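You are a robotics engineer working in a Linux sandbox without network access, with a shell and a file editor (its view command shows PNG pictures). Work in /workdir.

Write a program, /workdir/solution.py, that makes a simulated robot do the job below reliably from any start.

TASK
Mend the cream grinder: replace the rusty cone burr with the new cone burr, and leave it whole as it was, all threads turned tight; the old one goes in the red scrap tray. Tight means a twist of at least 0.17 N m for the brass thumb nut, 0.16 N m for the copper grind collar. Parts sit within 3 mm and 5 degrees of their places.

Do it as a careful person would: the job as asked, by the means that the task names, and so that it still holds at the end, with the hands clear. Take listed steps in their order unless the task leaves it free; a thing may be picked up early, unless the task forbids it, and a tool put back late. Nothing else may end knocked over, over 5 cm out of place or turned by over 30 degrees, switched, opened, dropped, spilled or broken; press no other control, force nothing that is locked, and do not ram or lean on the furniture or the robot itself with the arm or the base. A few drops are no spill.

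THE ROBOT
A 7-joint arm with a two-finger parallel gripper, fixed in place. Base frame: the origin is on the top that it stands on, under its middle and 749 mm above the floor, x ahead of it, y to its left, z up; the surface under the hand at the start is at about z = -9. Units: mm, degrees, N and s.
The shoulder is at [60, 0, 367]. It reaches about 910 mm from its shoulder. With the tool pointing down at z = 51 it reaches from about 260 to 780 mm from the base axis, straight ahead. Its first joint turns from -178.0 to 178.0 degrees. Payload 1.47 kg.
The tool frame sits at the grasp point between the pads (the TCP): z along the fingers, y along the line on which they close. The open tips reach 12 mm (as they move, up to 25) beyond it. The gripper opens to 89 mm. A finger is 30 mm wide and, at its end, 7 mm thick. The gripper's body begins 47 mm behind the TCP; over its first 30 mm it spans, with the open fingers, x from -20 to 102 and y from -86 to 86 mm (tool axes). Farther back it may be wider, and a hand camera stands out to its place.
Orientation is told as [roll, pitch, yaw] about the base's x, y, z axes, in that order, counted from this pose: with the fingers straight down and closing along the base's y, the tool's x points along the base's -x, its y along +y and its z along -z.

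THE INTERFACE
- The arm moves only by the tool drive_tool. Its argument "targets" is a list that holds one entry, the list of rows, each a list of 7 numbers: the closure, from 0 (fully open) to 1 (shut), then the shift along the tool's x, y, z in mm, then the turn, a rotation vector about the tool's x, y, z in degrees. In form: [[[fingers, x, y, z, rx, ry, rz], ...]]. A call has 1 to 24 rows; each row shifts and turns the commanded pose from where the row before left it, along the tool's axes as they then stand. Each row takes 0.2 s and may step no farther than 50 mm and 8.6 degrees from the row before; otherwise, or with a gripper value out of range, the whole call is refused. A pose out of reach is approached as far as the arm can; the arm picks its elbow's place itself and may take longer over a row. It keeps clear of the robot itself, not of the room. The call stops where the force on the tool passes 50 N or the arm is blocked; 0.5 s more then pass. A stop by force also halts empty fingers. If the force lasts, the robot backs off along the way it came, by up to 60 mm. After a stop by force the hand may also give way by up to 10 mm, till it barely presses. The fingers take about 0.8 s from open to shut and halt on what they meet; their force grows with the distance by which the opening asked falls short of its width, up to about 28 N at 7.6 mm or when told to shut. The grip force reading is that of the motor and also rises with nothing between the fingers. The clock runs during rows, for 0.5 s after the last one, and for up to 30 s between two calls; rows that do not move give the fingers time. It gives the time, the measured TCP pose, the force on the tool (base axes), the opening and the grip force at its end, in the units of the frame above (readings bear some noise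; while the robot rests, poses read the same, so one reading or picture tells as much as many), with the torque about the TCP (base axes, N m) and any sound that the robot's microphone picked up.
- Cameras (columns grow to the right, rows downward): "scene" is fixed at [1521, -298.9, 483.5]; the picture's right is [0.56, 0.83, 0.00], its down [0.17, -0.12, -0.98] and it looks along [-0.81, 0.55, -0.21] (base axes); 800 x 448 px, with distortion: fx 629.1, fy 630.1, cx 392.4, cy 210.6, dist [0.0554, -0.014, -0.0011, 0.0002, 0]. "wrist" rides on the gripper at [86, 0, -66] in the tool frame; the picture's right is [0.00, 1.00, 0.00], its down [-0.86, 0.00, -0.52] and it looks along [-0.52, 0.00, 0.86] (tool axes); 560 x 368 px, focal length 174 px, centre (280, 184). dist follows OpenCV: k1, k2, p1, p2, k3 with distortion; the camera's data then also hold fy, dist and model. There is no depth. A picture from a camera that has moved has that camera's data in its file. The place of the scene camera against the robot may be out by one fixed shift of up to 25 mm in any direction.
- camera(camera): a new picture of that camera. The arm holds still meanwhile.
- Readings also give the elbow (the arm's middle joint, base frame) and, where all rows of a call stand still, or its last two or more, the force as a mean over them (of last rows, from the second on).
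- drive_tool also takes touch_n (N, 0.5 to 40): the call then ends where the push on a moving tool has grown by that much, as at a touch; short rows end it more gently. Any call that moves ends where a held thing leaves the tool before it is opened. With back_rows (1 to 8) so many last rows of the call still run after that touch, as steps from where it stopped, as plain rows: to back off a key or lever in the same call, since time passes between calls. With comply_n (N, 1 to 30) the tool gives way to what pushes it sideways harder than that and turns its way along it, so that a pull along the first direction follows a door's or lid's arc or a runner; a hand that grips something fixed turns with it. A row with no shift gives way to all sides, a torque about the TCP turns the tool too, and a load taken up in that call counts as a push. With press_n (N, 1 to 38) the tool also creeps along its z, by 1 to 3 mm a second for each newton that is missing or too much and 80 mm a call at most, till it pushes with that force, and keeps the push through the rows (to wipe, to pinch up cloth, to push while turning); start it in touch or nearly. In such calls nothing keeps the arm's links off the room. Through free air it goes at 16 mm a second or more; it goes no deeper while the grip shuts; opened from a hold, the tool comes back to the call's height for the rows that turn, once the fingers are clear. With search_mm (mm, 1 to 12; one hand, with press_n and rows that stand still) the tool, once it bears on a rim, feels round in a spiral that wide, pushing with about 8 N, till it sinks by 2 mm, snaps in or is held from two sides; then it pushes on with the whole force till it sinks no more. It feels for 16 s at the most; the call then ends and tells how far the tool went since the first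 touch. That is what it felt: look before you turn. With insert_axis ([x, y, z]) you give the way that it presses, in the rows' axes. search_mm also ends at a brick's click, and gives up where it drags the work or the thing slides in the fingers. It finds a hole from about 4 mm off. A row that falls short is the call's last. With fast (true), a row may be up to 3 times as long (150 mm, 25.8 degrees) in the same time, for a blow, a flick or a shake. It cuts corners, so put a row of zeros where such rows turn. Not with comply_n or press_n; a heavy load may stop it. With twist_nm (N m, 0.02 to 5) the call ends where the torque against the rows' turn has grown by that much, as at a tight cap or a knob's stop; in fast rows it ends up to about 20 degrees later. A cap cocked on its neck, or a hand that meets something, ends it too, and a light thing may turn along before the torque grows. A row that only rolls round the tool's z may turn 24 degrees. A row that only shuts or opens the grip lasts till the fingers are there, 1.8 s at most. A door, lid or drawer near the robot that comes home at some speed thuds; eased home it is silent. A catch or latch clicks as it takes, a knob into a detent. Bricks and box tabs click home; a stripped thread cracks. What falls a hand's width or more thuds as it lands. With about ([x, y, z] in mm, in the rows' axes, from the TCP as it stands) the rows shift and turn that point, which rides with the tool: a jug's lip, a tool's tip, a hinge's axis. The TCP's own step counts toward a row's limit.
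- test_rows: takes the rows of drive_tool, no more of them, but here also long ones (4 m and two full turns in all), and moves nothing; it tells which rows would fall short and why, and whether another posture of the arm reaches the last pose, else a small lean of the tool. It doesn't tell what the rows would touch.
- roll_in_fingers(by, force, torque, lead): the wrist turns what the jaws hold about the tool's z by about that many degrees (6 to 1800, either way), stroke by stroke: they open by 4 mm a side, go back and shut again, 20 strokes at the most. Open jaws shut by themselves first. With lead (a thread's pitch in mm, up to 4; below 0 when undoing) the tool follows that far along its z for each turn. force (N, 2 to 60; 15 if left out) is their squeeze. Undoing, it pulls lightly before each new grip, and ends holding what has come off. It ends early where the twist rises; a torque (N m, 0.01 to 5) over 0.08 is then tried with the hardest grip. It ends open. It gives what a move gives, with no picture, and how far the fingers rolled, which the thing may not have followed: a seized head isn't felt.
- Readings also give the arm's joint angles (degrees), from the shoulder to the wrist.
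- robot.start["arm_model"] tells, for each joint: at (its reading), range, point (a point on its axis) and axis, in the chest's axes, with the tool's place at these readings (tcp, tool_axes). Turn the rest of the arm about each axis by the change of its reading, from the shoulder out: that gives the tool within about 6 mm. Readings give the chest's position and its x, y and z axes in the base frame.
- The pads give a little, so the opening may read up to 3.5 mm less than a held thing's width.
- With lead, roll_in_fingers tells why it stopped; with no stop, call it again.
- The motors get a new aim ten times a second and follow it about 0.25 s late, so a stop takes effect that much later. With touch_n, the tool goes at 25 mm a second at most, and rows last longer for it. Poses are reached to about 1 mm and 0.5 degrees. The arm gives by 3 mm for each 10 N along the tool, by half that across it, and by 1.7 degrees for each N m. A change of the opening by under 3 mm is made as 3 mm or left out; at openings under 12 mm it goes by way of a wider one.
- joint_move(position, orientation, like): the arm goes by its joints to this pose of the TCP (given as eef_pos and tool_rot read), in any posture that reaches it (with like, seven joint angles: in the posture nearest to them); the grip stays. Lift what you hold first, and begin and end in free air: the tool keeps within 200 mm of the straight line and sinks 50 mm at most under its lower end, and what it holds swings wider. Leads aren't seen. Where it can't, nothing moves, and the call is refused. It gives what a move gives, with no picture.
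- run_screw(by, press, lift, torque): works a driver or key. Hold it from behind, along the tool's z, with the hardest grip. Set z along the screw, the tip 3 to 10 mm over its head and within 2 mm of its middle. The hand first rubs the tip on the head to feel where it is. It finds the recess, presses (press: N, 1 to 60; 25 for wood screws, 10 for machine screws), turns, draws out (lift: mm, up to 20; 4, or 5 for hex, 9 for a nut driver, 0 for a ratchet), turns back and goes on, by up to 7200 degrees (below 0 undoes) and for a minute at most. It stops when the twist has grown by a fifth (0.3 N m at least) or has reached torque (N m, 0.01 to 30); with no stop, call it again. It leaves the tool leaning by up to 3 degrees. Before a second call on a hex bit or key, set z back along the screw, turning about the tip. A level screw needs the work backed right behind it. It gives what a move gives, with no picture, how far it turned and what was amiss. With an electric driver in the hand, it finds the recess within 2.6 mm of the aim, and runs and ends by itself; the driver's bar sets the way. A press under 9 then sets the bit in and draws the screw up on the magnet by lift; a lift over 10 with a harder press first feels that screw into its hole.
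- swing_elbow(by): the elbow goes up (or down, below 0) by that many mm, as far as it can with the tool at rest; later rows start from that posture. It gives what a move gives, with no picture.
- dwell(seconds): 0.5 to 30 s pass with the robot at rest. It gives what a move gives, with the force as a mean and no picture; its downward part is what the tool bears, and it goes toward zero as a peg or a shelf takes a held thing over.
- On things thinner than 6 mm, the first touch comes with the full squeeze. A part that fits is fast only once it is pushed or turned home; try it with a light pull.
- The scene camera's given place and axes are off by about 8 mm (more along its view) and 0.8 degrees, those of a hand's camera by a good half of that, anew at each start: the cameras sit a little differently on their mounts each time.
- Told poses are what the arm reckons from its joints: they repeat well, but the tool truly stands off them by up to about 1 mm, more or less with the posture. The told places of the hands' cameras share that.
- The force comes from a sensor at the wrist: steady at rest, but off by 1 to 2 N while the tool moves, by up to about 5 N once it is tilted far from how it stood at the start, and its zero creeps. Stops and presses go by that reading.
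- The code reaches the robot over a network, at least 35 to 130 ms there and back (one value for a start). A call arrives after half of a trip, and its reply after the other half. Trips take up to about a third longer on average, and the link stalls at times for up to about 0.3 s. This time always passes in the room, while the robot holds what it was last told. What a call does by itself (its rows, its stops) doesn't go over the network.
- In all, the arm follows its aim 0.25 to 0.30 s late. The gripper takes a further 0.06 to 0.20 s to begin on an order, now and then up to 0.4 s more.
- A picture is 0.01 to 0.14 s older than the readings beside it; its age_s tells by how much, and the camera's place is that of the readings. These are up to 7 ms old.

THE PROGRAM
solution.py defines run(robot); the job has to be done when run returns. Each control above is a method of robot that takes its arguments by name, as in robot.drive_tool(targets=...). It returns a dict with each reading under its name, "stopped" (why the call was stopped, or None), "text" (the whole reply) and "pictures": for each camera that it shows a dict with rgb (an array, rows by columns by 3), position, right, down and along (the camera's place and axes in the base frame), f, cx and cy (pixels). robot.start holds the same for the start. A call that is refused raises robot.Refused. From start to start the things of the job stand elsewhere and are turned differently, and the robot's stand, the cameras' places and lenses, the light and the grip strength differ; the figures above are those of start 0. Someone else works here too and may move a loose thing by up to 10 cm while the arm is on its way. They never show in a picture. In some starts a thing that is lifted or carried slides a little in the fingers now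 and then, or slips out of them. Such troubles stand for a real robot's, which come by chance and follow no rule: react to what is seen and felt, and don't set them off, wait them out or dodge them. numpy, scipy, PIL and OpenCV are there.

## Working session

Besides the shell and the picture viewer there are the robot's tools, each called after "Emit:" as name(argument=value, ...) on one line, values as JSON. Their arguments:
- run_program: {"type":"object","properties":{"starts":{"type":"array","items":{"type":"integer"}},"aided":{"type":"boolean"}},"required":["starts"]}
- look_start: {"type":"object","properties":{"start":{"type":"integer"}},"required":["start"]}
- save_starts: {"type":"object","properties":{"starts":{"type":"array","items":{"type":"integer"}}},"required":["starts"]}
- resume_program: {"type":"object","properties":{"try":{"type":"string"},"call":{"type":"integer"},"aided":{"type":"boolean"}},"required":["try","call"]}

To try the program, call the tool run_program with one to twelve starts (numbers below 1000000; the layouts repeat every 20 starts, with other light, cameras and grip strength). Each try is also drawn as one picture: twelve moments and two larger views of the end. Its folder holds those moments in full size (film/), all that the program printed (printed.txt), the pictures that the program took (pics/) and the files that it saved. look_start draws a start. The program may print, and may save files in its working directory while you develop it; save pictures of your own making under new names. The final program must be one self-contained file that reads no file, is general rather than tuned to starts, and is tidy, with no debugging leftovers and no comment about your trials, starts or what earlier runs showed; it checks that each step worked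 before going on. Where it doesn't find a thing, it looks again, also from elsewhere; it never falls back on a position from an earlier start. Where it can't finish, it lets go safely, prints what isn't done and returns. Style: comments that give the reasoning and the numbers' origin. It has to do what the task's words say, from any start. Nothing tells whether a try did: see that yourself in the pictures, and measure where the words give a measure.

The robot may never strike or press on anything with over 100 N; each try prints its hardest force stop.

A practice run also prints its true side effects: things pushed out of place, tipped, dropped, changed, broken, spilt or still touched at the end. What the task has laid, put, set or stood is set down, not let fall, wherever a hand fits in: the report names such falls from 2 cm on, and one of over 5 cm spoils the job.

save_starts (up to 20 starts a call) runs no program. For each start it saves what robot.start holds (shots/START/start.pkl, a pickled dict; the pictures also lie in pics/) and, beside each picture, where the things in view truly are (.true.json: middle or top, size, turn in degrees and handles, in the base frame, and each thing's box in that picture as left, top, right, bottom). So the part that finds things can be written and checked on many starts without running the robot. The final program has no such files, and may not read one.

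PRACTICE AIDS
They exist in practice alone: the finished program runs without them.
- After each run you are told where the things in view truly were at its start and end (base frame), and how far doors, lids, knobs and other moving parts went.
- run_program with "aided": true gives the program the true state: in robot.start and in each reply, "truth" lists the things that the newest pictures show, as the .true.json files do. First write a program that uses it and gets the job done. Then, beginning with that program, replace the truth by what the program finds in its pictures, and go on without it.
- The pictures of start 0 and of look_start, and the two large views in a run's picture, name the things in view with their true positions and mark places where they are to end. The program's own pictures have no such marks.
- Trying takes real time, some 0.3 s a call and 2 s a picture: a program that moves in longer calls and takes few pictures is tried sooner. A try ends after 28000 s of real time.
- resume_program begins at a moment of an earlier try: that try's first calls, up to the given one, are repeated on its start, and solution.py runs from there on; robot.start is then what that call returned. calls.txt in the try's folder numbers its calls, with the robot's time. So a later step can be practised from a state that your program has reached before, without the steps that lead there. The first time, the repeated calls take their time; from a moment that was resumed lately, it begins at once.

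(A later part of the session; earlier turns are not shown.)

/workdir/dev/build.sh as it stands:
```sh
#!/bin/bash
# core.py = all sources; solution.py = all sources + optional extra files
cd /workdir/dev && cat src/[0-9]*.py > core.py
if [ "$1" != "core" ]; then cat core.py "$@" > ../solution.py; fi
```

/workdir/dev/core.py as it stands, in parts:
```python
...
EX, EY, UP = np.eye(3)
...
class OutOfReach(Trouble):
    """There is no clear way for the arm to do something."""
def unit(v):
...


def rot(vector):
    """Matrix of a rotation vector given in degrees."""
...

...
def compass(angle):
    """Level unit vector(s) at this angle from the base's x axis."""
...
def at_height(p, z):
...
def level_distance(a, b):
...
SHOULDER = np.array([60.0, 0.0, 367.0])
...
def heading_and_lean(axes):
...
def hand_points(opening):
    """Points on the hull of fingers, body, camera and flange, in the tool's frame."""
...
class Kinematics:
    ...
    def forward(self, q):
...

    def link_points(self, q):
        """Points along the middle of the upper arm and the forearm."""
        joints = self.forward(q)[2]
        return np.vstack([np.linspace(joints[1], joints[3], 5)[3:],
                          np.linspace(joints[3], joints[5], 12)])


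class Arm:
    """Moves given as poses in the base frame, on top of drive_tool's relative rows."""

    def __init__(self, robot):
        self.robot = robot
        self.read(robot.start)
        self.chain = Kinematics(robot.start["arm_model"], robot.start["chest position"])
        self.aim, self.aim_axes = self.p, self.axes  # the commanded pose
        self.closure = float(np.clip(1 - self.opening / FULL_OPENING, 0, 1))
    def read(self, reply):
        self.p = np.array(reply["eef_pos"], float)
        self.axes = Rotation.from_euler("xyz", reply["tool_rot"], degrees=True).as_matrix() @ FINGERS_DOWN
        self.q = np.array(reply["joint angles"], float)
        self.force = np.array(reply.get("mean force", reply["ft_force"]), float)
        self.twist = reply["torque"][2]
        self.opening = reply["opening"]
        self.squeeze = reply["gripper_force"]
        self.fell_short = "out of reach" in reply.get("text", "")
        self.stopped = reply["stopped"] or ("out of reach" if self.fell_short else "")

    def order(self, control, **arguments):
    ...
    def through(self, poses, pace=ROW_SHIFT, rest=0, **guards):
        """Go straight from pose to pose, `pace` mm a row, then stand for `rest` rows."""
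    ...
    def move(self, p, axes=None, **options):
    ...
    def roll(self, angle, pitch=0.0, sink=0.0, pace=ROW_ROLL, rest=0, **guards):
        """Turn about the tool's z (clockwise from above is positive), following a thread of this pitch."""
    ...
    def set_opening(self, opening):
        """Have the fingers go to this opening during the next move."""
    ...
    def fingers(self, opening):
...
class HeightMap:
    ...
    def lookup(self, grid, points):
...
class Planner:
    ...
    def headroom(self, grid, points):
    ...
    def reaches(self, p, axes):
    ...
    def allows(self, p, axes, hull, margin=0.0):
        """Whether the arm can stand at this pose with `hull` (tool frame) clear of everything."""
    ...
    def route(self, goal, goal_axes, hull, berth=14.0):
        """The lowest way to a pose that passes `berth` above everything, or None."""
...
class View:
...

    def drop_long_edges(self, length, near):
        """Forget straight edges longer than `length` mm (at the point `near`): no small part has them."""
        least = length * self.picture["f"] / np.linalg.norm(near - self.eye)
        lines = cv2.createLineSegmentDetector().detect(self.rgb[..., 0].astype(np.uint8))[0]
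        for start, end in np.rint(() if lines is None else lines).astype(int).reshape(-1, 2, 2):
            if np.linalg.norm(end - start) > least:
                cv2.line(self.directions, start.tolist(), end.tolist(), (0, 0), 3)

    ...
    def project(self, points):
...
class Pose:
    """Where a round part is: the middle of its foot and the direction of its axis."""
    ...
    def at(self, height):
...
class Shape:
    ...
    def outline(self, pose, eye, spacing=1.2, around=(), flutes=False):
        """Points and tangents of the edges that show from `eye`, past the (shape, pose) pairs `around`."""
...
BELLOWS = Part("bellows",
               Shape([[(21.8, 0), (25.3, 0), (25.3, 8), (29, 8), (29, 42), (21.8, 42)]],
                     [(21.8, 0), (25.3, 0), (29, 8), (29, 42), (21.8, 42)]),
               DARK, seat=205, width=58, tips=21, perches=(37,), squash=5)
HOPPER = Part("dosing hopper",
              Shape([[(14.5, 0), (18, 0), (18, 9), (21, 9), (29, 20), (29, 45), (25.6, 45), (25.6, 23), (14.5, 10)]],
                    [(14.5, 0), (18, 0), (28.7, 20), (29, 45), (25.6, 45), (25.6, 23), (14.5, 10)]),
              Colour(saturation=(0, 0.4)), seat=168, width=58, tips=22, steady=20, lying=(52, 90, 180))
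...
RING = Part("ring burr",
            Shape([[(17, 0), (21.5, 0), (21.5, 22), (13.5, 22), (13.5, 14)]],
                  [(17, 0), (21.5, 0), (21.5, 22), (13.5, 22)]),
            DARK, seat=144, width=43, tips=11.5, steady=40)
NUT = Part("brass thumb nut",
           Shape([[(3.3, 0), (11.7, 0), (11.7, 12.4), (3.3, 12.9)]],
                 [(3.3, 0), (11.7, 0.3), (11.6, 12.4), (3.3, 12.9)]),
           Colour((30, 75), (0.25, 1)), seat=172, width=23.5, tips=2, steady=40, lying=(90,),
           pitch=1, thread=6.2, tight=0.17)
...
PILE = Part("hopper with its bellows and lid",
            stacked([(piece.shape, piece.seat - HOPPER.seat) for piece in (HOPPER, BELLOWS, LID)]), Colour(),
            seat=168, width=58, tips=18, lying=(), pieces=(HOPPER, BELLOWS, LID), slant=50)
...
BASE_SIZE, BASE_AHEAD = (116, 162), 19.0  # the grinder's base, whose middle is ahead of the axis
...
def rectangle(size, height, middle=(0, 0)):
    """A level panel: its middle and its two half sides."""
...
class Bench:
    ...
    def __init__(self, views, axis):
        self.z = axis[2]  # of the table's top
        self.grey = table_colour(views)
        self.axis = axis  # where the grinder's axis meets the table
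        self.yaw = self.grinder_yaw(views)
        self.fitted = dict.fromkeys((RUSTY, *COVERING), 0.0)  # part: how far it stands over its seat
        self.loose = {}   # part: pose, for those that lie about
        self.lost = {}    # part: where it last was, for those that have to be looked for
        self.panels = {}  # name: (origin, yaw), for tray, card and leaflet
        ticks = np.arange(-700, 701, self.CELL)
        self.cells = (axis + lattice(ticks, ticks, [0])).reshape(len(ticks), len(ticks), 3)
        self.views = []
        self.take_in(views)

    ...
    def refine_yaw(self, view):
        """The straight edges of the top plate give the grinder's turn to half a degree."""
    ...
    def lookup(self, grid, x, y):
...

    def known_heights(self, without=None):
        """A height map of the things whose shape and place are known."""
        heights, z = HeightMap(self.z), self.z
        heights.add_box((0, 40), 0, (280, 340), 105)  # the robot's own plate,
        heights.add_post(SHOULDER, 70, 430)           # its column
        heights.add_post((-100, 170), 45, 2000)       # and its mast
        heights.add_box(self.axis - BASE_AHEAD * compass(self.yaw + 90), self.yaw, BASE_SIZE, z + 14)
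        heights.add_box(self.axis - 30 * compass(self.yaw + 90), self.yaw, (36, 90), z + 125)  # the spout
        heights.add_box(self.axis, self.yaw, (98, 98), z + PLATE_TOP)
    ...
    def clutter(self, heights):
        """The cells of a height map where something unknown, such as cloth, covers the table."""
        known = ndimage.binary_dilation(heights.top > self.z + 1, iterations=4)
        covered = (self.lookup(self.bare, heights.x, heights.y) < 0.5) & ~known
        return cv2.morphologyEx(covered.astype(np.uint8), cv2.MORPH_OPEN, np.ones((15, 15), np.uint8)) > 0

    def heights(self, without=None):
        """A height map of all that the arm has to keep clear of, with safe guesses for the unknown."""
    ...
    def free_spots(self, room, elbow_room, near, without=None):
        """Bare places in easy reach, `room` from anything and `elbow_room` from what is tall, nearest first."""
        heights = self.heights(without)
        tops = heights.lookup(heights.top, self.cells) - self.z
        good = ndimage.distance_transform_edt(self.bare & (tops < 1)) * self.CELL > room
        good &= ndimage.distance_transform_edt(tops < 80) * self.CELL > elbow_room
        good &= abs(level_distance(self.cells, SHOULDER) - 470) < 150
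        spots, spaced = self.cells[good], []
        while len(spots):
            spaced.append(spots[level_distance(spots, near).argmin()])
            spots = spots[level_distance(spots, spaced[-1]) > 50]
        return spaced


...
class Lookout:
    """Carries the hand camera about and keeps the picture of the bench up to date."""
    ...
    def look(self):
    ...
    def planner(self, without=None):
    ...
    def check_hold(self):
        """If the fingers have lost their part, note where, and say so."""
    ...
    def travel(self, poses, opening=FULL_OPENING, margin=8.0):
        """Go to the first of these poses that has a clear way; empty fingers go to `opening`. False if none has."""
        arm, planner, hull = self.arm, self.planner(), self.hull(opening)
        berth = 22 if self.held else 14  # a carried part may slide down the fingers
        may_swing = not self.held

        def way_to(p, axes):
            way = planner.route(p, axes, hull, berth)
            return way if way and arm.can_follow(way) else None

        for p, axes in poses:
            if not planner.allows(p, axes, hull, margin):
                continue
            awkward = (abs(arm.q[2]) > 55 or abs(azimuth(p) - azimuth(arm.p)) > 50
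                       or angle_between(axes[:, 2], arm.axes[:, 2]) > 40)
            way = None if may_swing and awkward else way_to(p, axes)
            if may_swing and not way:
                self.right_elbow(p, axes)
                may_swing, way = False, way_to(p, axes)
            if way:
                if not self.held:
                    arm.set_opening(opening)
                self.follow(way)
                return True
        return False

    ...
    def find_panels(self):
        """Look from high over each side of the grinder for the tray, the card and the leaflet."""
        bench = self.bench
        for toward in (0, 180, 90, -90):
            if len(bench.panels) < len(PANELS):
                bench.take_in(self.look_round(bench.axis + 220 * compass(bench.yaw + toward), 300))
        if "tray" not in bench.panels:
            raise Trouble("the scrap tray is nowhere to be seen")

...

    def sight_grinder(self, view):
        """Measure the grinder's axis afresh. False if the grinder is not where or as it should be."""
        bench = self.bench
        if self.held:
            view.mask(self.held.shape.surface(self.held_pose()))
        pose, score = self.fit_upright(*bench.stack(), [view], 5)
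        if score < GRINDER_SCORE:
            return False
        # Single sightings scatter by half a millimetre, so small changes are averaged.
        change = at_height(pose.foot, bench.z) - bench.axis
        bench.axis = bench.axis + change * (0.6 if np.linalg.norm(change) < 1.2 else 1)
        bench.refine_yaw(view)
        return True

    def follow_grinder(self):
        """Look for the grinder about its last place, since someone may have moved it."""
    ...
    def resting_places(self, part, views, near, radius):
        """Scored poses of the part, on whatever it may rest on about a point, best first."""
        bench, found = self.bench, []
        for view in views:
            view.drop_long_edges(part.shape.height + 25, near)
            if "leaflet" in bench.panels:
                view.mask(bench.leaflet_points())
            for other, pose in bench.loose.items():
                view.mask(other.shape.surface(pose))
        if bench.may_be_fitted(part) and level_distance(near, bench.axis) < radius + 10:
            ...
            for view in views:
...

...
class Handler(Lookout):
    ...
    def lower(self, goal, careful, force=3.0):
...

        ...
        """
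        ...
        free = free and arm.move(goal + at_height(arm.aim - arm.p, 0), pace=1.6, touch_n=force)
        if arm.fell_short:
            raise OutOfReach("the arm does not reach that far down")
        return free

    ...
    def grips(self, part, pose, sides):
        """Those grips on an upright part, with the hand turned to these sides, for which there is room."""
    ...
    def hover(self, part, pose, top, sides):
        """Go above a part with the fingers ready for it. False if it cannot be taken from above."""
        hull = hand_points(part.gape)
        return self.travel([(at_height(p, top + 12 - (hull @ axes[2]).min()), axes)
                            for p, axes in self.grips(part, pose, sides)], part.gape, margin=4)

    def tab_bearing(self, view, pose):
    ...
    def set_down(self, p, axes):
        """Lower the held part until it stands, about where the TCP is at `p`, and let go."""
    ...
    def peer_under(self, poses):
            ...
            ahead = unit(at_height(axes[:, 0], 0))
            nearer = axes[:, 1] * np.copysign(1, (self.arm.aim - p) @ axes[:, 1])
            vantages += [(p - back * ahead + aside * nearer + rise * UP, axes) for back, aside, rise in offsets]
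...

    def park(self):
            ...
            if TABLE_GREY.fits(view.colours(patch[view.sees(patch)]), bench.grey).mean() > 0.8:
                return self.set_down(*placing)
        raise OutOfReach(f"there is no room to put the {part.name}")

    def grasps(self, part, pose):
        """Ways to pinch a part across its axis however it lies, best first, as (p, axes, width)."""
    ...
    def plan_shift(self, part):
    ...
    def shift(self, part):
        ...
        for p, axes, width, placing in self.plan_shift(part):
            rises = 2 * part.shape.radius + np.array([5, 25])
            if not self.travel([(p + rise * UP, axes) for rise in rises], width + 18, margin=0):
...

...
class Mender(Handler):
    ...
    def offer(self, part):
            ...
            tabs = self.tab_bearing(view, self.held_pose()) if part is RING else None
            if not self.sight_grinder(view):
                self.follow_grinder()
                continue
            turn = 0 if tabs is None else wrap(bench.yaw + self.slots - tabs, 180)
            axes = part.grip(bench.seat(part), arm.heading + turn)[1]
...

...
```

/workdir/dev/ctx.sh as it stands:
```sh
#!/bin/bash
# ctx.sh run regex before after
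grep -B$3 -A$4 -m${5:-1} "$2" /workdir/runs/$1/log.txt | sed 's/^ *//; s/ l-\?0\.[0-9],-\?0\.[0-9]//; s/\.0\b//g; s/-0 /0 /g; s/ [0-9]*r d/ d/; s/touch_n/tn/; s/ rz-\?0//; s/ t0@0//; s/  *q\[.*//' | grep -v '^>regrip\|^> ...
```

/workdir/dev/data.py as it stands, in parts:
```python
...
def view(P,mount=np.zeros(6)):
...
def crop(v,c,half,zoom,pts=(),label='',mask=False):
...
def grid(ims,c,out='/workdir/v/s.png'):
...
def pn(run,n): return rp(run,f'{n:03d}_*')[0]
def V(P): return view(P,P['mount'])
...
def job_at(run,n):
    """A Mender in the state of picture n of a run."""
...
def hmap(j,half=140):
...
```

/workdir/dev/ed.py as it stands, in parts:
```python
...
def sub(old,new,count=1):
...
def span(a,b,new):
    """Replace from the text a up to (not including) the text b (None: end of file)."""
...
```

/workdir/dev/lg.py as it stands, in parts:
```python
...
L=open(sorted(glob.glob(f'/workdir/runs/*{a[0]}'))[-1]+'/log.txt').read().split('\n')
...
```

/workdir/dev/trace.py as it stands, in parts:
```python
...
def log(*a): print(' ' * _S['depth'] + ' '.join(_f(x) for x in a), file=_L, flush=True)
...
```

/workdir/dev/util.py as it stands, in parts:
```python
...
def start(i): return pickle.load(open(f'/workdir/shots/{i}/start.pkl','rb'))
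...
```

```bash
cd /workdir/dev; python3 - <<'E'
from ed import *
span('''    def link_points(self, q):''','''class Arm:''','''    def link_points(self, q):
        """Points along the middle of the upper arm and of the forearm, which widens toward the wrist."""
        joints, axes = self.forward(q)[2:]
        forearm = [np.linspace(joints[3], joints[5] + aside * axes[5], 12) for aside in (-60, 0, 60)]
        return np.vstack([np.linspace(joints[1], joints[3], 5)[3:], *forearm])


''')
sub('''        self.fell_short = "out of reach" in reply.get("text", "")
        self.stopped = reply["stopped"] or ("out of reach" if self.fell_short else "")
''','''        self.stopped = reply["stopped"] or ("out of reach" if "out of reach" in reply.get("text", "") else "")
''')
sub('''        if arm.fell_short:
            raise OutOfReach("the arm does not reach that far down")
''','''        if "out of reach" in arm.stopped or "blocked" in arm.stopped:  # neither is a touch at the fingers
            arm.move(arm.aim + 40 * UP, pace=10)
            raise OutOfReach("the arm does not get that far down")
''')
sub('''np.copysign(1, (self.arm.aim - p) @ axes[:, 1])''','''np.copysign(1, (SHOULDER - p) @ axes[:, 1])''')
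span('''    def sight_grinder(self, view):''','''        bench = self.bench
        if self.held:''','''    def sight_grinder(self, view, slack=0.0):
        """Measure the grinder's axis afresh, if it is off by more than `slack`. False if it is not as expected."""
''')
sub('''        bench.axis = bench.axis + change * (0.6 if np.linalg.norm(change) < 1.2 else 1)
        bench.refine_yaw(view)
''','''        if np.linalg.norm(change) > slack:
            bench.axis = bench.axis + change * (0.6 if np.linalg.norm(change) < 1.2 else 1)
            bench.refine_yaw(view)
''')
sub('''            if not self.sight_grinder(view):
                self.follow_grinder()
                continue
''','''            if not self.sight_grinder(view, 3 if part.slant else 0):  # a view from far aside is less exact
                self.follow_grinder()
                continue
''')
# a spot at which setting down failed is not tried again
sub('''                return self.set_down(*placing)
''','''                bench.spent.append(spot)
                self.set_down(*placing)
                del bench.spent[-1]
                return
''')
sub('''        self.panels = {}  #''','''        self.spent = []   # places at which setting a part down has failed
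        self.panels = {}  #''')
sub('''        spots, spaced = self.cells[good], []
''','''        for spot in self.spent:
            good &= level_distance(self.cells, spot) > 60
        spots, spaced = self.cells[good], []
''')
E
./build.sh core; python3 lg.py 018_start18 '>find nut' 30 -q | cut -c1-200; python3 - <<'E'
from data import *
from core import *
j=job_at('018_start18',44); b=j.bench
pose=Pose(np.array([304.3,-646.2,7.5]),rot(np.cross(UP,compass(-23))*90.5)@UP); b.lost={}; b.loose[NUT]=pose
pl=j.planner(without=NUT); G=j.grasps(NUT,pose); print(len(G))
import collections; C=collections.Counter()
for p,a,w in G:
    hull=np.vstack([hand_points(w+18),hand_points(w+8)])
    C[(pl.headroom(pl.tight,p-1.5*UP+hull@a.T)>=0, pl.reaches(p,a), pl.reaches(p+70*UP,a))]+=1
print(C); L=list(j.plan_shift(NUT)); print(len(L))
for p,a,w,pc in L[:20]: print(p,heading_and_lean(a),[ (pl.allows(p+r*UP,a,j.hull(w+18),0), j.planner().allows(p+r*UP,a,j.hull(w+18),0), bool(j.planner().route(p+r*UP,a,j.hull(w+18)))) for r in (28,48)])
im=hmap(j,170); grid([cv2.resize(im,None,fx=2,fy=2,interpolation=0)],1)
E
```

```text
>find nut
#186 pic 33 find
#188 pic 34 find
#190 pic 35 find
=resting_places nut -> ((0.19, P([501.7 -275 8.8] t94.8@-46)), (0.17, P([511.5 -267.5 23] t95.4@-47)), (0.14, P([515.3 -260.7 8.9] t93.4@-36)), (0.14, P([510.9 -268.3 22.9] t94.6@-35)) ..51) 26s
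#192 pic 36 find
#194 pic 37 find
#196 pic 38 find
=resting_places nut -> ((0.07, P([355.4 -342.3 8] t64.5@50)), (0.06, P([351.2 -298.1 10.6] t102.0@-133)), (0.06, P([243.7 -243.1 8] t91.0@-171)), (0.06, P([364.1 -291.2 21.1] t64.0@-60)) ..24) 13s
>right_elbow [427.4 -548.4 181.7]
#200 pic 39 find
#202 pic 40 find
#204 pic 41 find
=resting_places nut -> ((0.51, P([305 -645.2 9.4] t89.9@-25)), (0.50, P([304.9 -645.4 9.4] t90.4@-24)), (0.46, P([316.3 -650.6 9.1] t89.6@155)), (0.18, P([317 -653.1 8.7] t87.9@140)) ..24) 8s
>examine nut [310.8 -648 9.4]
#206 pic 42 examine
#208 pic 43 examine
1692
Counter({(False, True, True): 703, (False, False, False): 693, (False, False, True): 174, (True, True, True): 55, (True, False, False): 54, (False, True, False): 7, (True, False, True): 6})
19
[ 316.83 -651.52   26.51] (-22.999999148313883, array([ 0.2 ,  0.46, -0.  ])) [(True, False, True), (True, False, True)]
[ 320.98 -653.28   26.97] (-22.999999148313883, array([ 0.2 ,  0.46, -0.  ])) [(True, False, True), (True, False, True)]
[ 315.29 -650.86   26.88] (-22.999990627882454, array([-1.76, -4.14,  0.  ])) [(True, False, True), (True, False, True)]
[ 319.38 -652.6    27.74] (-22.999990627882454, array([-1.76, -4.14,  0.  ])) [(True, False, True), (True, False, True)]
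[ 313.71 -650.19   27.11] (-22.99998207816818, array([-3.71, -8.74,  0.  ])) [(True, False, True), (True, False, True)]
[ 317.72 -651.9    28.35] (-22.99998207816818, array([-3.71, -8.74,  0.  ])) [(True, False, True), (True, False, True)]
[ 318.91 -652.4    26.99] (-22.999999148313883, array([ 0.2 ,  0.46, -0.  ])) [(True, False, True), (True, False, True)]
[ 317.31 -651.72   27.76] (-22.999990627882454, array([-1.76, -4.14,  0.  ])) [(True, False, True), (True, False, True)]
[ 315.65 -651.02   28.37] (-22.99998207816818, array([-3.71, -8.74,  0.  ])) [(True, False, True), (True, False, True)]
[ 313.77 -650.22   26.46] (156.99999232800766, array([ 2.15,  5.06, -0.  ])) [(True, False, True), (True, False, True)]
[ 313.77 -650.22   26.46] (-23.000007671992343, array([ 2.15,  5.06, -0.  ])) [(True, False, True), (True, False, True)]
[ 312.23 -649.57   26.55] (157.0000008516861, array([ 0.2 ,  0.46, -0.  ])) [(True, False, True), (True, False, True)]
[ 312.23 -649.57   26.55] (-22.999999148313883, array([ 0.2 ,  0.46, -0.  ])) [(True, False, True), (True, False, True)]
[ 309.18 -648.27   26.94] (156.99999232800766, array([ 2.15,  5.06, -0.  ])) [(True, False, True), (True, False, True)]
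[ 309.18 -648.27   26.94] (-23.000007671992343, array([ 2.15,  5.06, -0.  ])) [(True, False, True), (True, False, True)]
[ 316.83 -651.52   26.51] (157.0000008516861, array([ 0.2 ,  0.46, -0.  ])) [(True, False, True), (True, False, True)]
[ 307.63 -647.61   26.59] (157.0000008516861, array([ 0.2 ,  0.46, -0.  ])) [(True, False, True), (True, False, True)]
[ 307.63 -647.61   26.59] (-22.999999148313883, array([ 0.2 ,  0.46, -0.  ])) [(True, False, True), (True, False, True)]
[ 316.83 -651.52   26.51] (-22.999999148313883, array([ 0.2 ,  0.46, -0.  ])) [(True, False, True), (True, False, True)]
```

View /workdir/v/s.png

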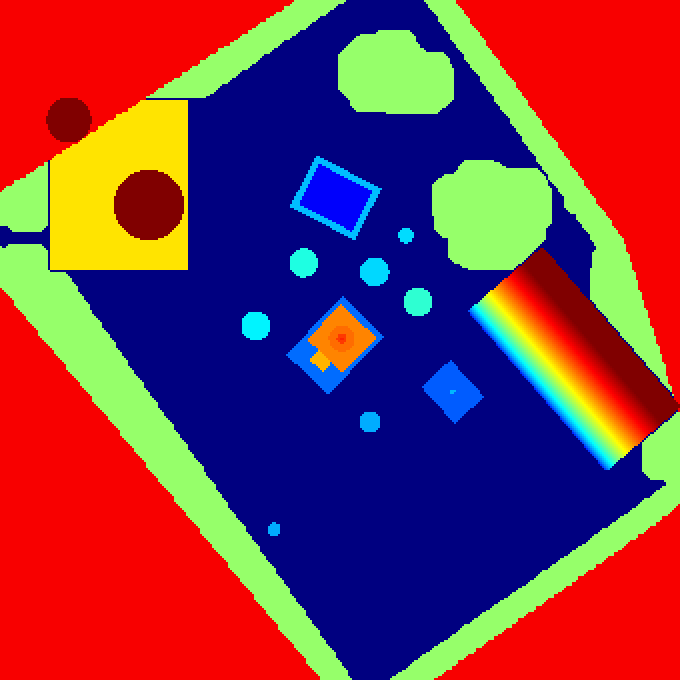

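```bash
cd /workdir/dev; python3 - <<'E'
from ed import *
sub('''        covered = (self.lookup(self.bare, heights.x, heights.y) < 0.5) & ~known
''','''        covered = (self.lookup(self.table_top & ~self.bare, heights.x, heights.y) > 0.5) & ~known
''')
sub("np.array([5, 25])","np.array([5, 25, 70])")
sub('''        hull = hand_points(part.gape)
        return self.travel([(at_height(p, top + 12 - (hull @ axes[2]).min()), axes)
                            for p, axes in self.grips(part, pose, sides)], part.gape, margin=4)
''','''        hull, grips = hand_points(part.gape), self.grips(part, pose, sides)
        return self.travel([(at_height(p, top + gap - (hull @ axes[2]).min()), axes)
                            for gap in (12, 75) for p, axes in grips], part.gape, margin=4)
''')
open('x_drop.py','w').write('''
_follow = Lookout.follow; _D = {}
def _drop_follow(self, way):
    if 'rng' not in _D:
        _D['rng'] = r = np.random.default_rng(int(abs(sum(self.robot.start['eef_pos']))*10) + SEED); _D['n'] = {p: int(r.integers(0, k)) for p, k in DROPS.items()}
    if self.held in _D['n'] and np.linalg.norm(way[-1][0] - self.arm.p) > 150:
        _D['n'][self.held] -= 1
        if _D['n'][self.held] == -1:
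            arm, r = self.arm, _D['rng']; k = int(r.integers(1, len(way)))
            part = way[:k] + [(way[k-1][0] + r.uniform() * (way[k][0] - way[k-1][0]), way[k][1])]
            arm.through(part, pace=20); arm.set_opening(arm.opening + 7); arm.move(arm.aim + 30 * unit(at_height(way[-1][0] - arm.aim + 1e-3, 0)), pace=20); arm.fingers(0); self.look()
            print('DROP', self.held.name, arm.p, arm.opening, [(k.name, _S['truth'][k.name]['centre'], _S['truth'][k.name]['tilt']) for k in self.held.pieces or [self.held]])
            arm.stopped = 'left the tool'; self.check_hold()
    _follow(self, way)
Lookout.follow = _drop_follow
''')
open('x_droppile.py','w').write('''
SEED = 0; DROPS = {PILE: 2}
def _only(name):
    fn = getattr(Mender, name)
    setattr(Mender, name, lambda self, part: fn(self, part) if part in (PILE, *PILE.pieces) else None)
for _n in ('take_off', 'fit', 'scrap', 'check_scrap', 'fetch'): _only(_n)
''')
E
./build.sh trace.py x_drop.py x_droppile.py
```

```text
(no output)
```

Emit:
run_program(starts=[14,2,9,5], aided=true)

```text
start 14: the program ran to its end; ended at 3168 s after 902 calls; force stops 0; side effects: none; picture: runs/038_start14/film.png
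truly, at the start (base frame, mm): cream grinder middle [481.0, 149.0, 83.0], turned -103.0 degrees; new cone burr middle [400.0, -175.0, 4.0], turned -4.0 degrees; dosing hopper middle [500.0, 144.0, 182.0], turned -103.0 degrees; bellows middle [500.0, 144.0, 218.0], turned -103.0 degrees; bellows lid middle [500.0, 144.0, 246.0], turned -103.0 degrees; copper grind collar middle [500.0, 144.0, 152.0], turned -103.0 degrees; red scrap tray top [709.0, 229.0, -4.0], turned -124.0 degrees
truly, at the end (base frame, mm): cream grinder middle [481.0, 149.0, 83.0], turned -103.0 degrees; new cone burr middle [400.0, -175.0, 4.0], turned -4.0 degrees; ring burr middle [500.0, 144.0, 147.0], turned -103.0 degrees; dosing hopper middle [177.0, 87.0, 14.0], turned -76.0 degrees; bellows middle [177.0, 87.0, 50.0], turned -76.0 degrees; bellows lid middle [176.0, 87.0, 78.0], turned -76.0 degrees; brass thumb nut middle [500.0, 144.0, 170.0], turned -103.0 degrees; copper grind collar middle [500.0, 144.0, 152.0], turned -103.0 degrees
DROP hopper with its bellows and lid [173.7  75.9 158.2] 0.0 [('dosing hopper', [177.0, 87.0, 14.0], 0), ('bellows', [177.0, 87.0, 50.0], 0), ('bellows lid', [176.0, 87.0, 78.0], 0)]
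Trying again: the hopper with its bellows and lid slipped out of the fingers.
Trying again: the hopper with its bellows and lid is nowhere to be seen.
Trying again: the hopper with its bellows and lid is nowhere to be seen.
Going on piece by piece: the hopper with its bellows and lid is nowhere to be seen.
Trying again: the bellows lid is nowhere to be seen.
Trying again: the bellows lid is nowhere to be seen.
Trying again: the bellows lid is nowhere to be seen.
Giving up: the bellows lid is nowhere to be seen.
Not done: find the bellows lid; find the bellows; find the dosing hopper; take off the bellows lid; take off the bellows; take off the dosing hopper; take off the copper grind collar; take off the ring burr; take off the brass thumb nut; put the rusty cone burr in the scrap tray; fit the new cone burr; fit the brass thumb nut; fit the ring burr; fit the copper grind collar; fit the dosing hopper; fit the bellows; fit the bellows lid; see that the rusty cone burr is still in the tray.

start 2: the program ran to its end; ended at 133 s after 81 calls; force stops 0; side effects: none; picture: runs/038_start2/film.png
truly, at the start (base frame, mm): cream grinder middle [252.0, 375.0, 87.0], turned -37.0 degrees; new cone burr middle [372.0, 189.0, 23.0], turned 11.0 degrees; dosing hopper middle [264.0, 390.0, 187.0], turned -37.0 degrees; bellows middle [264.0, 390.0, 222.0], turned -37.0 degrees; bellows lid middle [264.0, 390.0, 251.0], turned -37.0 degrees; copper grind collar middle [264.0, 390.0, 156.0], turned -37.0 degrees; red scrap tray top [189.0, 692.0, 0.0], turned -55.0 degrees; spare part card middle [363.0, 220.0, 8.0], turned -74.0 degrees
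truly, at the end (base frame, mm): cream grinder middle [252.0, 375.0, 87.0], turned -37.0 degrees; new cone burr middle [372.0, 189.0, 23.0], turned 11.0 degrees; dosing hopper middle [263.0, 391.0, 187.0], turned -52.0 degrees; bellows middle [263.0, 391.0, 222.0], turned -52.0 degrees; bellows lid middle [264.0, 392.0, 251.0], turned -52.0 degrees; copper grind collar middle [264.0, 390.0, 156.0], turned -37.0 degrees; red scrap tray top [189.0, 692.0, 0.0], turned -55.0 degrees; spare part card middle [363.0, 220.0, 8.0], turned -74.0 degrees
DROP hopper with its bellows and lid [ 42.1 420.9 117.4] 0.0 [('dosing hopper', [40.0, 452.0, 19.0], 0), ('bellows', [40.0, 452.0, 54.0], 0), ('bellows lid', [40.0, 453.0, 83.0], 0)]
Trying again: the hopper with its bellows and lid slipped out of the fingers.
The grinder is mended.

start 9: the program ran to its end; ended at 617 s after 247 calls; force stops 0; side effects: none; picture: runs/038_start9/film.png
truly, at the start (base frame, mm): cream grinder middle [513.0, 208.0, 86.0], turned -25.0 degrees; new cone burr middle [736.0, 237.0, 22.0], turned 73.0 degrees; dosing hopper middle [521.0, 225.0, 186.0], turned -25.0 degrees; bellows middle [521.0, 225.0, 221.0], turned -25.0 degrees; bellows lid middle [521.0, 225.0, 250.0], turned -25.0 degrees; copper grind collar middle [521.0, 225.0, 155.0], turned -25.0 degrees; red scrap tray top [328.0, 311.0, -1.0], turned -2.0 degrees; red scrap tray middle [328.0, 311.0, 8.0], turned -2.0 degrees
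truly, at the end (base frame, mm): cream grinder middle [513.0, 208.0, 86.0], turned -25.0 degrees; new cone burr middle [736.0, 237.0, 22.0], turned 73.0 degrees; ring burr middle [521.0, 225.0, 150.0], turned -25.0 degrees; dosing hopper middle [482.0, 3.0, 18.0], turned -51.0 degrees; bellows middle [580.0, -27.0, 16.0], turned -164.0 degrees; bellows lid middle [665.0, 16.0, 10.0], turned -6.0 degrees; brass thumb nut middle [521.0, 225.0, 174.0], turned -25.0 degrees; copper grind collar middle [521.0, 225.0, 155.0], turned -25.0 degrees; rusty cone burr middle [521.0, 225.0, 152.0], turned -25.0 degrees; red scrap tray top [328.0, 311.0, -1.0], turned -2.0 degrees; red scrap tray middle [328.0, 311.0, 8.0], turned -2.0 degrees
truly, parts that move: brown cake box front wall turns from 90 (shut) to 0 (open) degrees: -0 at the start, -0 to -0 on the way, -0 at the end; brown cake box wall top turns from 90 (shut) to 0 (open) degrees: -0 at the start, -0 to -0 on the way, -0 at the end; brown cake box inner wall turns from 90 (shut) to 0 (open) degrees: 0 at the start, 0 to 0 on the way, 0 at the end
DROP hopper with its bellows and lid [639.3 141.6 223.5] 0.0 [('dosing hopper', [665.0, 178.0, 23.0], 86), ('bellows', [704.0, 177.0, 24.0], 90), ('bellows lid', [774.0, 178.0, 10.0], 180)]
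Trying again: the hopper with its bellows and lid slipped out of the fingers.
Trying again: the hopper with its bellows and lid is nowhere to be seen.
Trying again: the hopper with its bellows and lid is nowhere to be seen.
Going on piece by piece: the hopper with its bellows and lid is nowhere to be seen.
Trying again: the bellows cannot be reached.
Trying again: there is no clear way to set the bellows down.
Trying again: there is no room to put the bellows.
Giving up: there is no room to put the bellows.
Not done: find the bellows; find the dosing hopper; take off the bellows lid; take off the bellows; take off the dosing hopper; take off the copper grind collar; take off the ring burr; take off the brass thumb nut; put the rusty cone burr in the scrap tray; fit the new cone burr; fit the brass thumb nut; fit the ring burr; fit the copper grind collar; fit the dosing hopper; fit the bellows; fit the bellows lid; see that the rusty cone burr is still in the tray.

start 5: the program ran to its end; ended at 173 s after 89 calls; force stops 0; side effects: none; picture: runs/038_start5/film.png
truly, at the start (base frame, mm): cream grinder middle [382.0, 213.0, 85.0], turned -103.0 degrees; new cone burr middle [249.0, 64.0, 21.0], turned 178.0 degrees; dosing hopper middle [400.0, 209.0, 185.0], turned -103.0 degrees; bellows middle [400.0, 209.0, 220.0], turned -103.0 degrees; bellows lid middle [400.0, 209.0, 249.0], turned -103.0 degrees; copper grind collar middle [400.0, 209.0, 154.0], turned -103.0 degrees; red scrap tray top [650.0, 99.0, -2.0], turned 154.0 degrees; grinder leaflet middle [184.0, -215.0, 127.0], turned -174.0 degrees
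truly, at the end (base frame, mm): cream grinder middle [382.0, 213.0, 85.0], turned -103.0 degrees; new cone burr middle [249.0, 64.0, 21.0], turned 178.0 degrees; dosing hopper middle [401.0, 208.0, 185.0], turned -95.0 degrees; bellows middle [401.0, 208.0, 220.0], turned -95.0 degrees; bellows lid middle [401.0, 207.0, 249.0], turned -95.0 degrees; copper grind collar middle [400.0, 209.0, 154.0], turned -103.0 degrees; red scrap tray top [650.0, 99.0, -2.0], turned 154.0 degrees
truly, parts that move: brown cake box back wall turns from 90 (shut) to 0 (open) degrees: -0 at the start, -0 to -0 on the way, -0 at the end; brown cake box lid turns from 90 (shut) to 0 (open) degrees: 0 at the start, 0 to 0 on the way, 0 at the end
DROP hopper with its bellows and lid [301.1  96.7 198.6] 0.0 [('dosing hopper', [309.0, 106.0, 16.0], 0), ('bellows', [309.0, 106.0, 52.0], 0), ('bellows lid', [309.0, 105.0, 80.0], 0)]
Trying again: the hopper with its bellows and lid slipped out of the fingers.
The grinder is mended.
```

```bash
cd /workdir/dev; python3 lg.py 038_start9 '>fetch bellows' 200 -q | grep -v 'pic\|right_el' | cut -c1-200 | uniq | head -40; python3 lg.py 038_start9 '>set_down' 12 -n -1 | cut -c1-200;  ./ctx.sh 038_start9 '!!set_down' 12 0
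```

```text
>fetch bellows
>find bellows
=resting_places bellows -> ((0.34, P([514.5 167.8 36.4] t94.3@-26)), (0.29, P([552.6 150.6 34.7] t85.3@155)), (0.26, P([532.6 174.5 32.9] t64.5@-115)), (0.23, P([484.5 133.7 36.2] t90.8@66)) ..64) 38s
>examine bellows [533.4 158.7 34.8]
=resting_places bellows -> ((0.57, P([513.3 163.2 38.9] t96.0@-25)), (0.51, P([548 142.6 21.1] t84.0@155)), (0.49, P([551.5 146.3 35.5] t84.0@155)), (0.41, P([546.6 135.7 36.1] t84.0@155)) ..46) 8s
>shift bellows
!!shift OutOfReach('the bellows cannot be reached')
>fetch bellows
>find bellows
=resting_places bellows -> ((0.11, P([390.3 -222.9 25.4] t92.3@136)), (0.08, P([358.2 -193.5 23] t86.8@-39)), (0.07, P([399.1 -171.5 32.8] t2.1@-22)), (0.07, P([629 -16.1 14.7] t54.4@54)) ..36) 12s
=resting_places bellows -> ((0.34, P([525.7 265.7 21.3] t81.9@150)), (0.32, P([528 274.1 35.1] t86.9@154)), (0.32, P([491.1 293.9 40.2] t92.8@-26)), (0.22, P([529.8 291.7 23.4] t83.0@-117)) ..64) 31s
>examine bellows [507.6 276 24.3]
=resting_places bellows -> ((0.48, P([725.1 175.2 22.7] t90.5@177)), (0.32, P([684.6 176.7 26.3] t94.9@-1)), (0.31, P([726.2 179.1 21.5] t88.4@-176)), (0.27, P([695.7 175.4 24.3] t91.8@173)) ..46) 27s
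>examine bellows [704.1 176.3 22.5]
=resting_places bellows -> ((0.41, P([726.7 174.8 20.4] t85.9@177)), (0.29, P([700.9 176.7 23.4] t90.3@-2)), (0.28, P([707.9 175.3 25.9] t92.8@176)), (0.21, P([728.3 178.3 23.3] t90.1@-172)) ..26) 3s
>shift bellows
=shut_on P([30.7 0 20.6] t110.2@-180) None 18.10
>set_down [572.6 -25.9 42.2] H(-17.8 l13.8,42.8)
#218 t562 d[11.7 0.3 12.3] tn=3 | [572.7 -26.3 38.5] H(-17.6 l13.6,43.2) F [0.7 0.1 -0.7] T0.03 o56.8 row 8: touch true[579, -28, 17] tilt178
>examine bellows [571 -25.8 25.1]
=resting_places bellows -> ((0.65, P([579 -28 36.7] t179.8@-112)), (0.46, P([579.1 -28.1 -4.5] t0.1@-162)), (0.24, P([570.1 -38 20.7] t90.2@50)), (0.22, P([593.4 -52.8 23.1] t88.8@119)) ..14)
>shift bellows
=shut_on P([18.6 0 0.6] t60.1@180) None 1.50
>set_down [575.3 -26.7 33.5] H(-17.8 l9.2,28.6)
!!set_down OutOfReach('there is no clear way to set the bellows down')
>fetch bellows
>park
!!park OutOfReach('there is no room to put the bellows')
>fetch bellows
>park
!!park OutOfReach('there is no room to put the bellows')
>withdraw
>park
!!park OutOfReach('there is no room to put the bellows')
#241 t606 d[-31.8 -0.2 18.7] tn=3 | [578.5 -37.6 20.7] H(84.8 l59.7,-5.3) F [0.1 0.5 0.7] T0.03 o54.1 row 12: touch true[580, -27, 16] tilt180

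>set_down [575.3 -26.7 33.5] H(-17.8 l9.2,28.6)
!!set_down OutOfReach('there is no clear way to set the bellows down')
>fetch bellows
>park
!!park OutOfReach('there is no room to put the bellows')
>fetch bellows
>park
!!park OutOfReach('there is no room to put the bellows')
>withdraw
>park
!!park OutOfReach('there is no room to put the bellows')
#240 t603 d[-9.5 0 5.5] tn=4 | [578.7 -37.9 35] H(84.8 l59.7,-5.3) F [0.2 0.4 0.3] T0.05 o53.7  true[580, -27, 30] tilt180
#241 t606 d[-31.8 -0.2 18.7] tn=3 | [578.5 -37.6 20.7] H(84.8 l59.7,-5.3) F [0.1 0.5 0.7] T0.03 o54.1 row 12: touch true[580, -27, 16] tilt180
=resting_places bellows -> ((0.65, P([579 -28 36.7] t179.8@-112)), (0.46, P([579.1 -28.1 -4.5] t0.1@-162)), (0.24, P([570.1 -38 20.7] t90.2@50)), (0.22, P([593.4 -52.8 23.1] t88.8@119)) ..14
>shift bellows
>right_elbow [578.1 -37.2 83.5] H(84.9 l59.6,-5.3)
#232 t588 d[49.8 -107 -285.9] rz6 | [458.2 -29.2 395.2] H(106) F [0.1 0.1 0.1] T-0.01 o88.7
#233 t589 d[0 0 0] | [459.1 -29 395] H(85 l59.6,-5.1) F [0.1 0.5 0.8] T0.01 o88.7    
#235 t592 d[-268 119.6 158.4] | [578.7 -36.6 83.1] H(84.8 l59.8,-5.3) F [0.1 0.2 0.5] T0.01 o76.2    
#236 t595 d[-49.4 0.1 28.4] tn=4.00 | [578 -36.6 26.8] H(84.7 l59.7,-5.4) F [0.2 0.7 0.6] T0.03 o76.2    
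#237 t596 d[-5.5 0.2 2.5] tn=3.00 | [578.6 -37.8 20.9] H(84.8 l59.7,-5.3) F [0.2 0.4 0.6] T0.03 o76.2    
#238 t599 d[0 0 0] | [578.7 -38 20.9] H(84.7 l59.7,-5.4) F [0.1 0.3 0.8] T0.02 o54.1    
=shut_on P([18.6 0 0.6] t60.1@180) None 1.50
#239 t600 d[22.2 0 -12.9] | [578.7 -37.4 46.4] H(84.8 l59.7,-5.3) F [0.1 0.7 0.3] T0.01 o53.7  true[580, -27, 42] tilt180  
>set_down [575.3 -26.7 33.5] H(-17.8 l9.2,28.6)
!!set_down OutOfReach('there is no clear way to set the bellows down')
```

```bash
cd /workdir/dev; python3 - <<'E'
from ed import *
sub('''        may_swing = not self.held

''','''        may_swing = not (self.held and self.held.pieces)  # a pile would not stay upright

''')
sub('''            way = None if may_swing and awkward else way_to(p, axes)''','''            way = None if may_swing and awkward and not self.held else way_to(p, axes)''')
sub('''            nearer = axes[:, 1] * np.copysign(1, (SHOULDER - p) @ axes[:, 1])
            vantages += [(p - back * ahead + aside * nearer + rise * UP, axes)''','''            easier = min(axes[:, 1], -axes[:, 1], key=lambda side: abs(level_distance(p + 130 * side, SHOULDER) - 450))
            vantages += [(p - back * ahead + aside * easier + rise * UP, axes)''')
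E
./build.sh core; python3 lg.py 038_start9 '>examine bellows' 8 -q | grep pic; python3 - <<'E'
from data import *
from core import *
import re
L=open('/workdir/runs/038_start9/log.txt').read(); i=L.index('>examine bellows'); ns=[int(x) for x in re.findall(r'pic (\d+) examine',L[i:])[:3]]
pose=Pose(np.array([513.3,163.2,38.9]),rot(np.cross(UP,compass(-25))*96)@UP)
j=job_at('038_start9',ns[0]); vs=[V(pn('038_start9',n)) for n in ns]
r=j.resting_places(BELLOWS,vs,pose.at(21),24); print([(round(s,2),p.foot) for s,p in r[:3]])
grid([crop(v,pose.at(21),60,3,[BELLOWS.shape.outline(pose,v.eye)[0]],mask=True) for v in vs],3)
E
```

```text
#159 pic 37 examine
#162 pic 38 examine
#165 pic 39 examine
[(np.float64(0.57), array([513.64, 163.72,  39.94])), (np.float64(0.49), array([551.46, 146.22,  35.31])), (np.float64(0.41), array([546.56, 135.65,  36.11]))]
```

View /workdir/v/s.png

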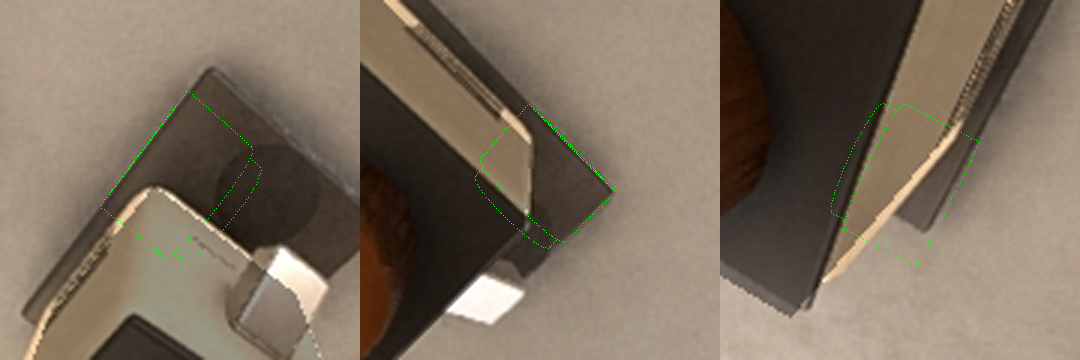

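```bash
cd /workdir/dev; python3 - <<'E'
from ed import *
sub('''    def drop_long_edges(self''','''    def drop_border(self, corners):
        """Forget the edges along a known border."""
        if ((corners - self.eye) @ self.axes[:, 2] > 10).all():
            cv2.polylines(self.directions, [np.rint(self.project(corners)).astype(np.int32)], True, (0, 0), 4)

    def drop_long_edges(self''')
sub('''    def known_heights(self''','''    def base_corners(self, height):
        corners = np.array([(1, 1, 1), (1, 1, -1), (1, -1, -1), (1, -1, 1)]) @ rectangle(BASE_SIZE, height, (0, -BASE_AHEAD))
        return self.axis + corners @ rot(UP * self.yaw).T

    def known_heights(self''')
sub('''            view.drop_long_edges(part.shape.height + 25, near)
''','''            view.drop_long_edges(part.shape.height + 25, near)
            for height in (2, 12):  # the corners of the grinder's black base pass for a dark part on its side
                view.drop_border(bench.base_corners(height))
''')
E
./build.sh core; python3 - <<'E'
from data import *
from core import *
ns=[37,38,39]
pose=Pose(np.array([513.3,163.2,38.9]),rot(np.cross(UP,compass(-25))*96)@UP)
j=job_at('038_start9',ns[0])
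for part in (BELLOWS,RING,HOPPER):
    vs=[V(pn('038_start9',n)) for n in ns]
    r=j.resting_places(part,vs,pose.at(21),24); print([(round(s,2),p.foot) for s,p in r[:3]])
def ring(c): return np.vstack([np.linspace(a,b,60) for a,b in zip(c,np.roll(c,1,0))])
vs+=[V(pn('038_start9',n)) for n in (34,35,36)]
grid([crop(v,pose.at(21),90,2,[ring(j.bench.base_corners(2)),ring(j.bench.base_corners(12))]) for v in vs],3)
E
```

```text
[(np.float64(0.14), array([514.83, 164.78,  40.36])), (np.float64(0.13), array([495.87, 127.43,  36.32])), (np.float64(0.12), array([497.72, 134.16,  32.13]))]
[(np.float64(0.28), array([571.67, 165.57,  16.7 ])), (np.float64(0.23), array([571.76, 167.92,  15.97])), (np.float64(0.21), array([521.31, 180.57,  31.15]))]
[(np.float64(0.15), array([575.26, 168.44,  22.99])), (np.float64(0.13), array([574.29, 163.51,  36.69])), (np.float64(0.11), array([563.78, 157.25,  24.37]))]
```

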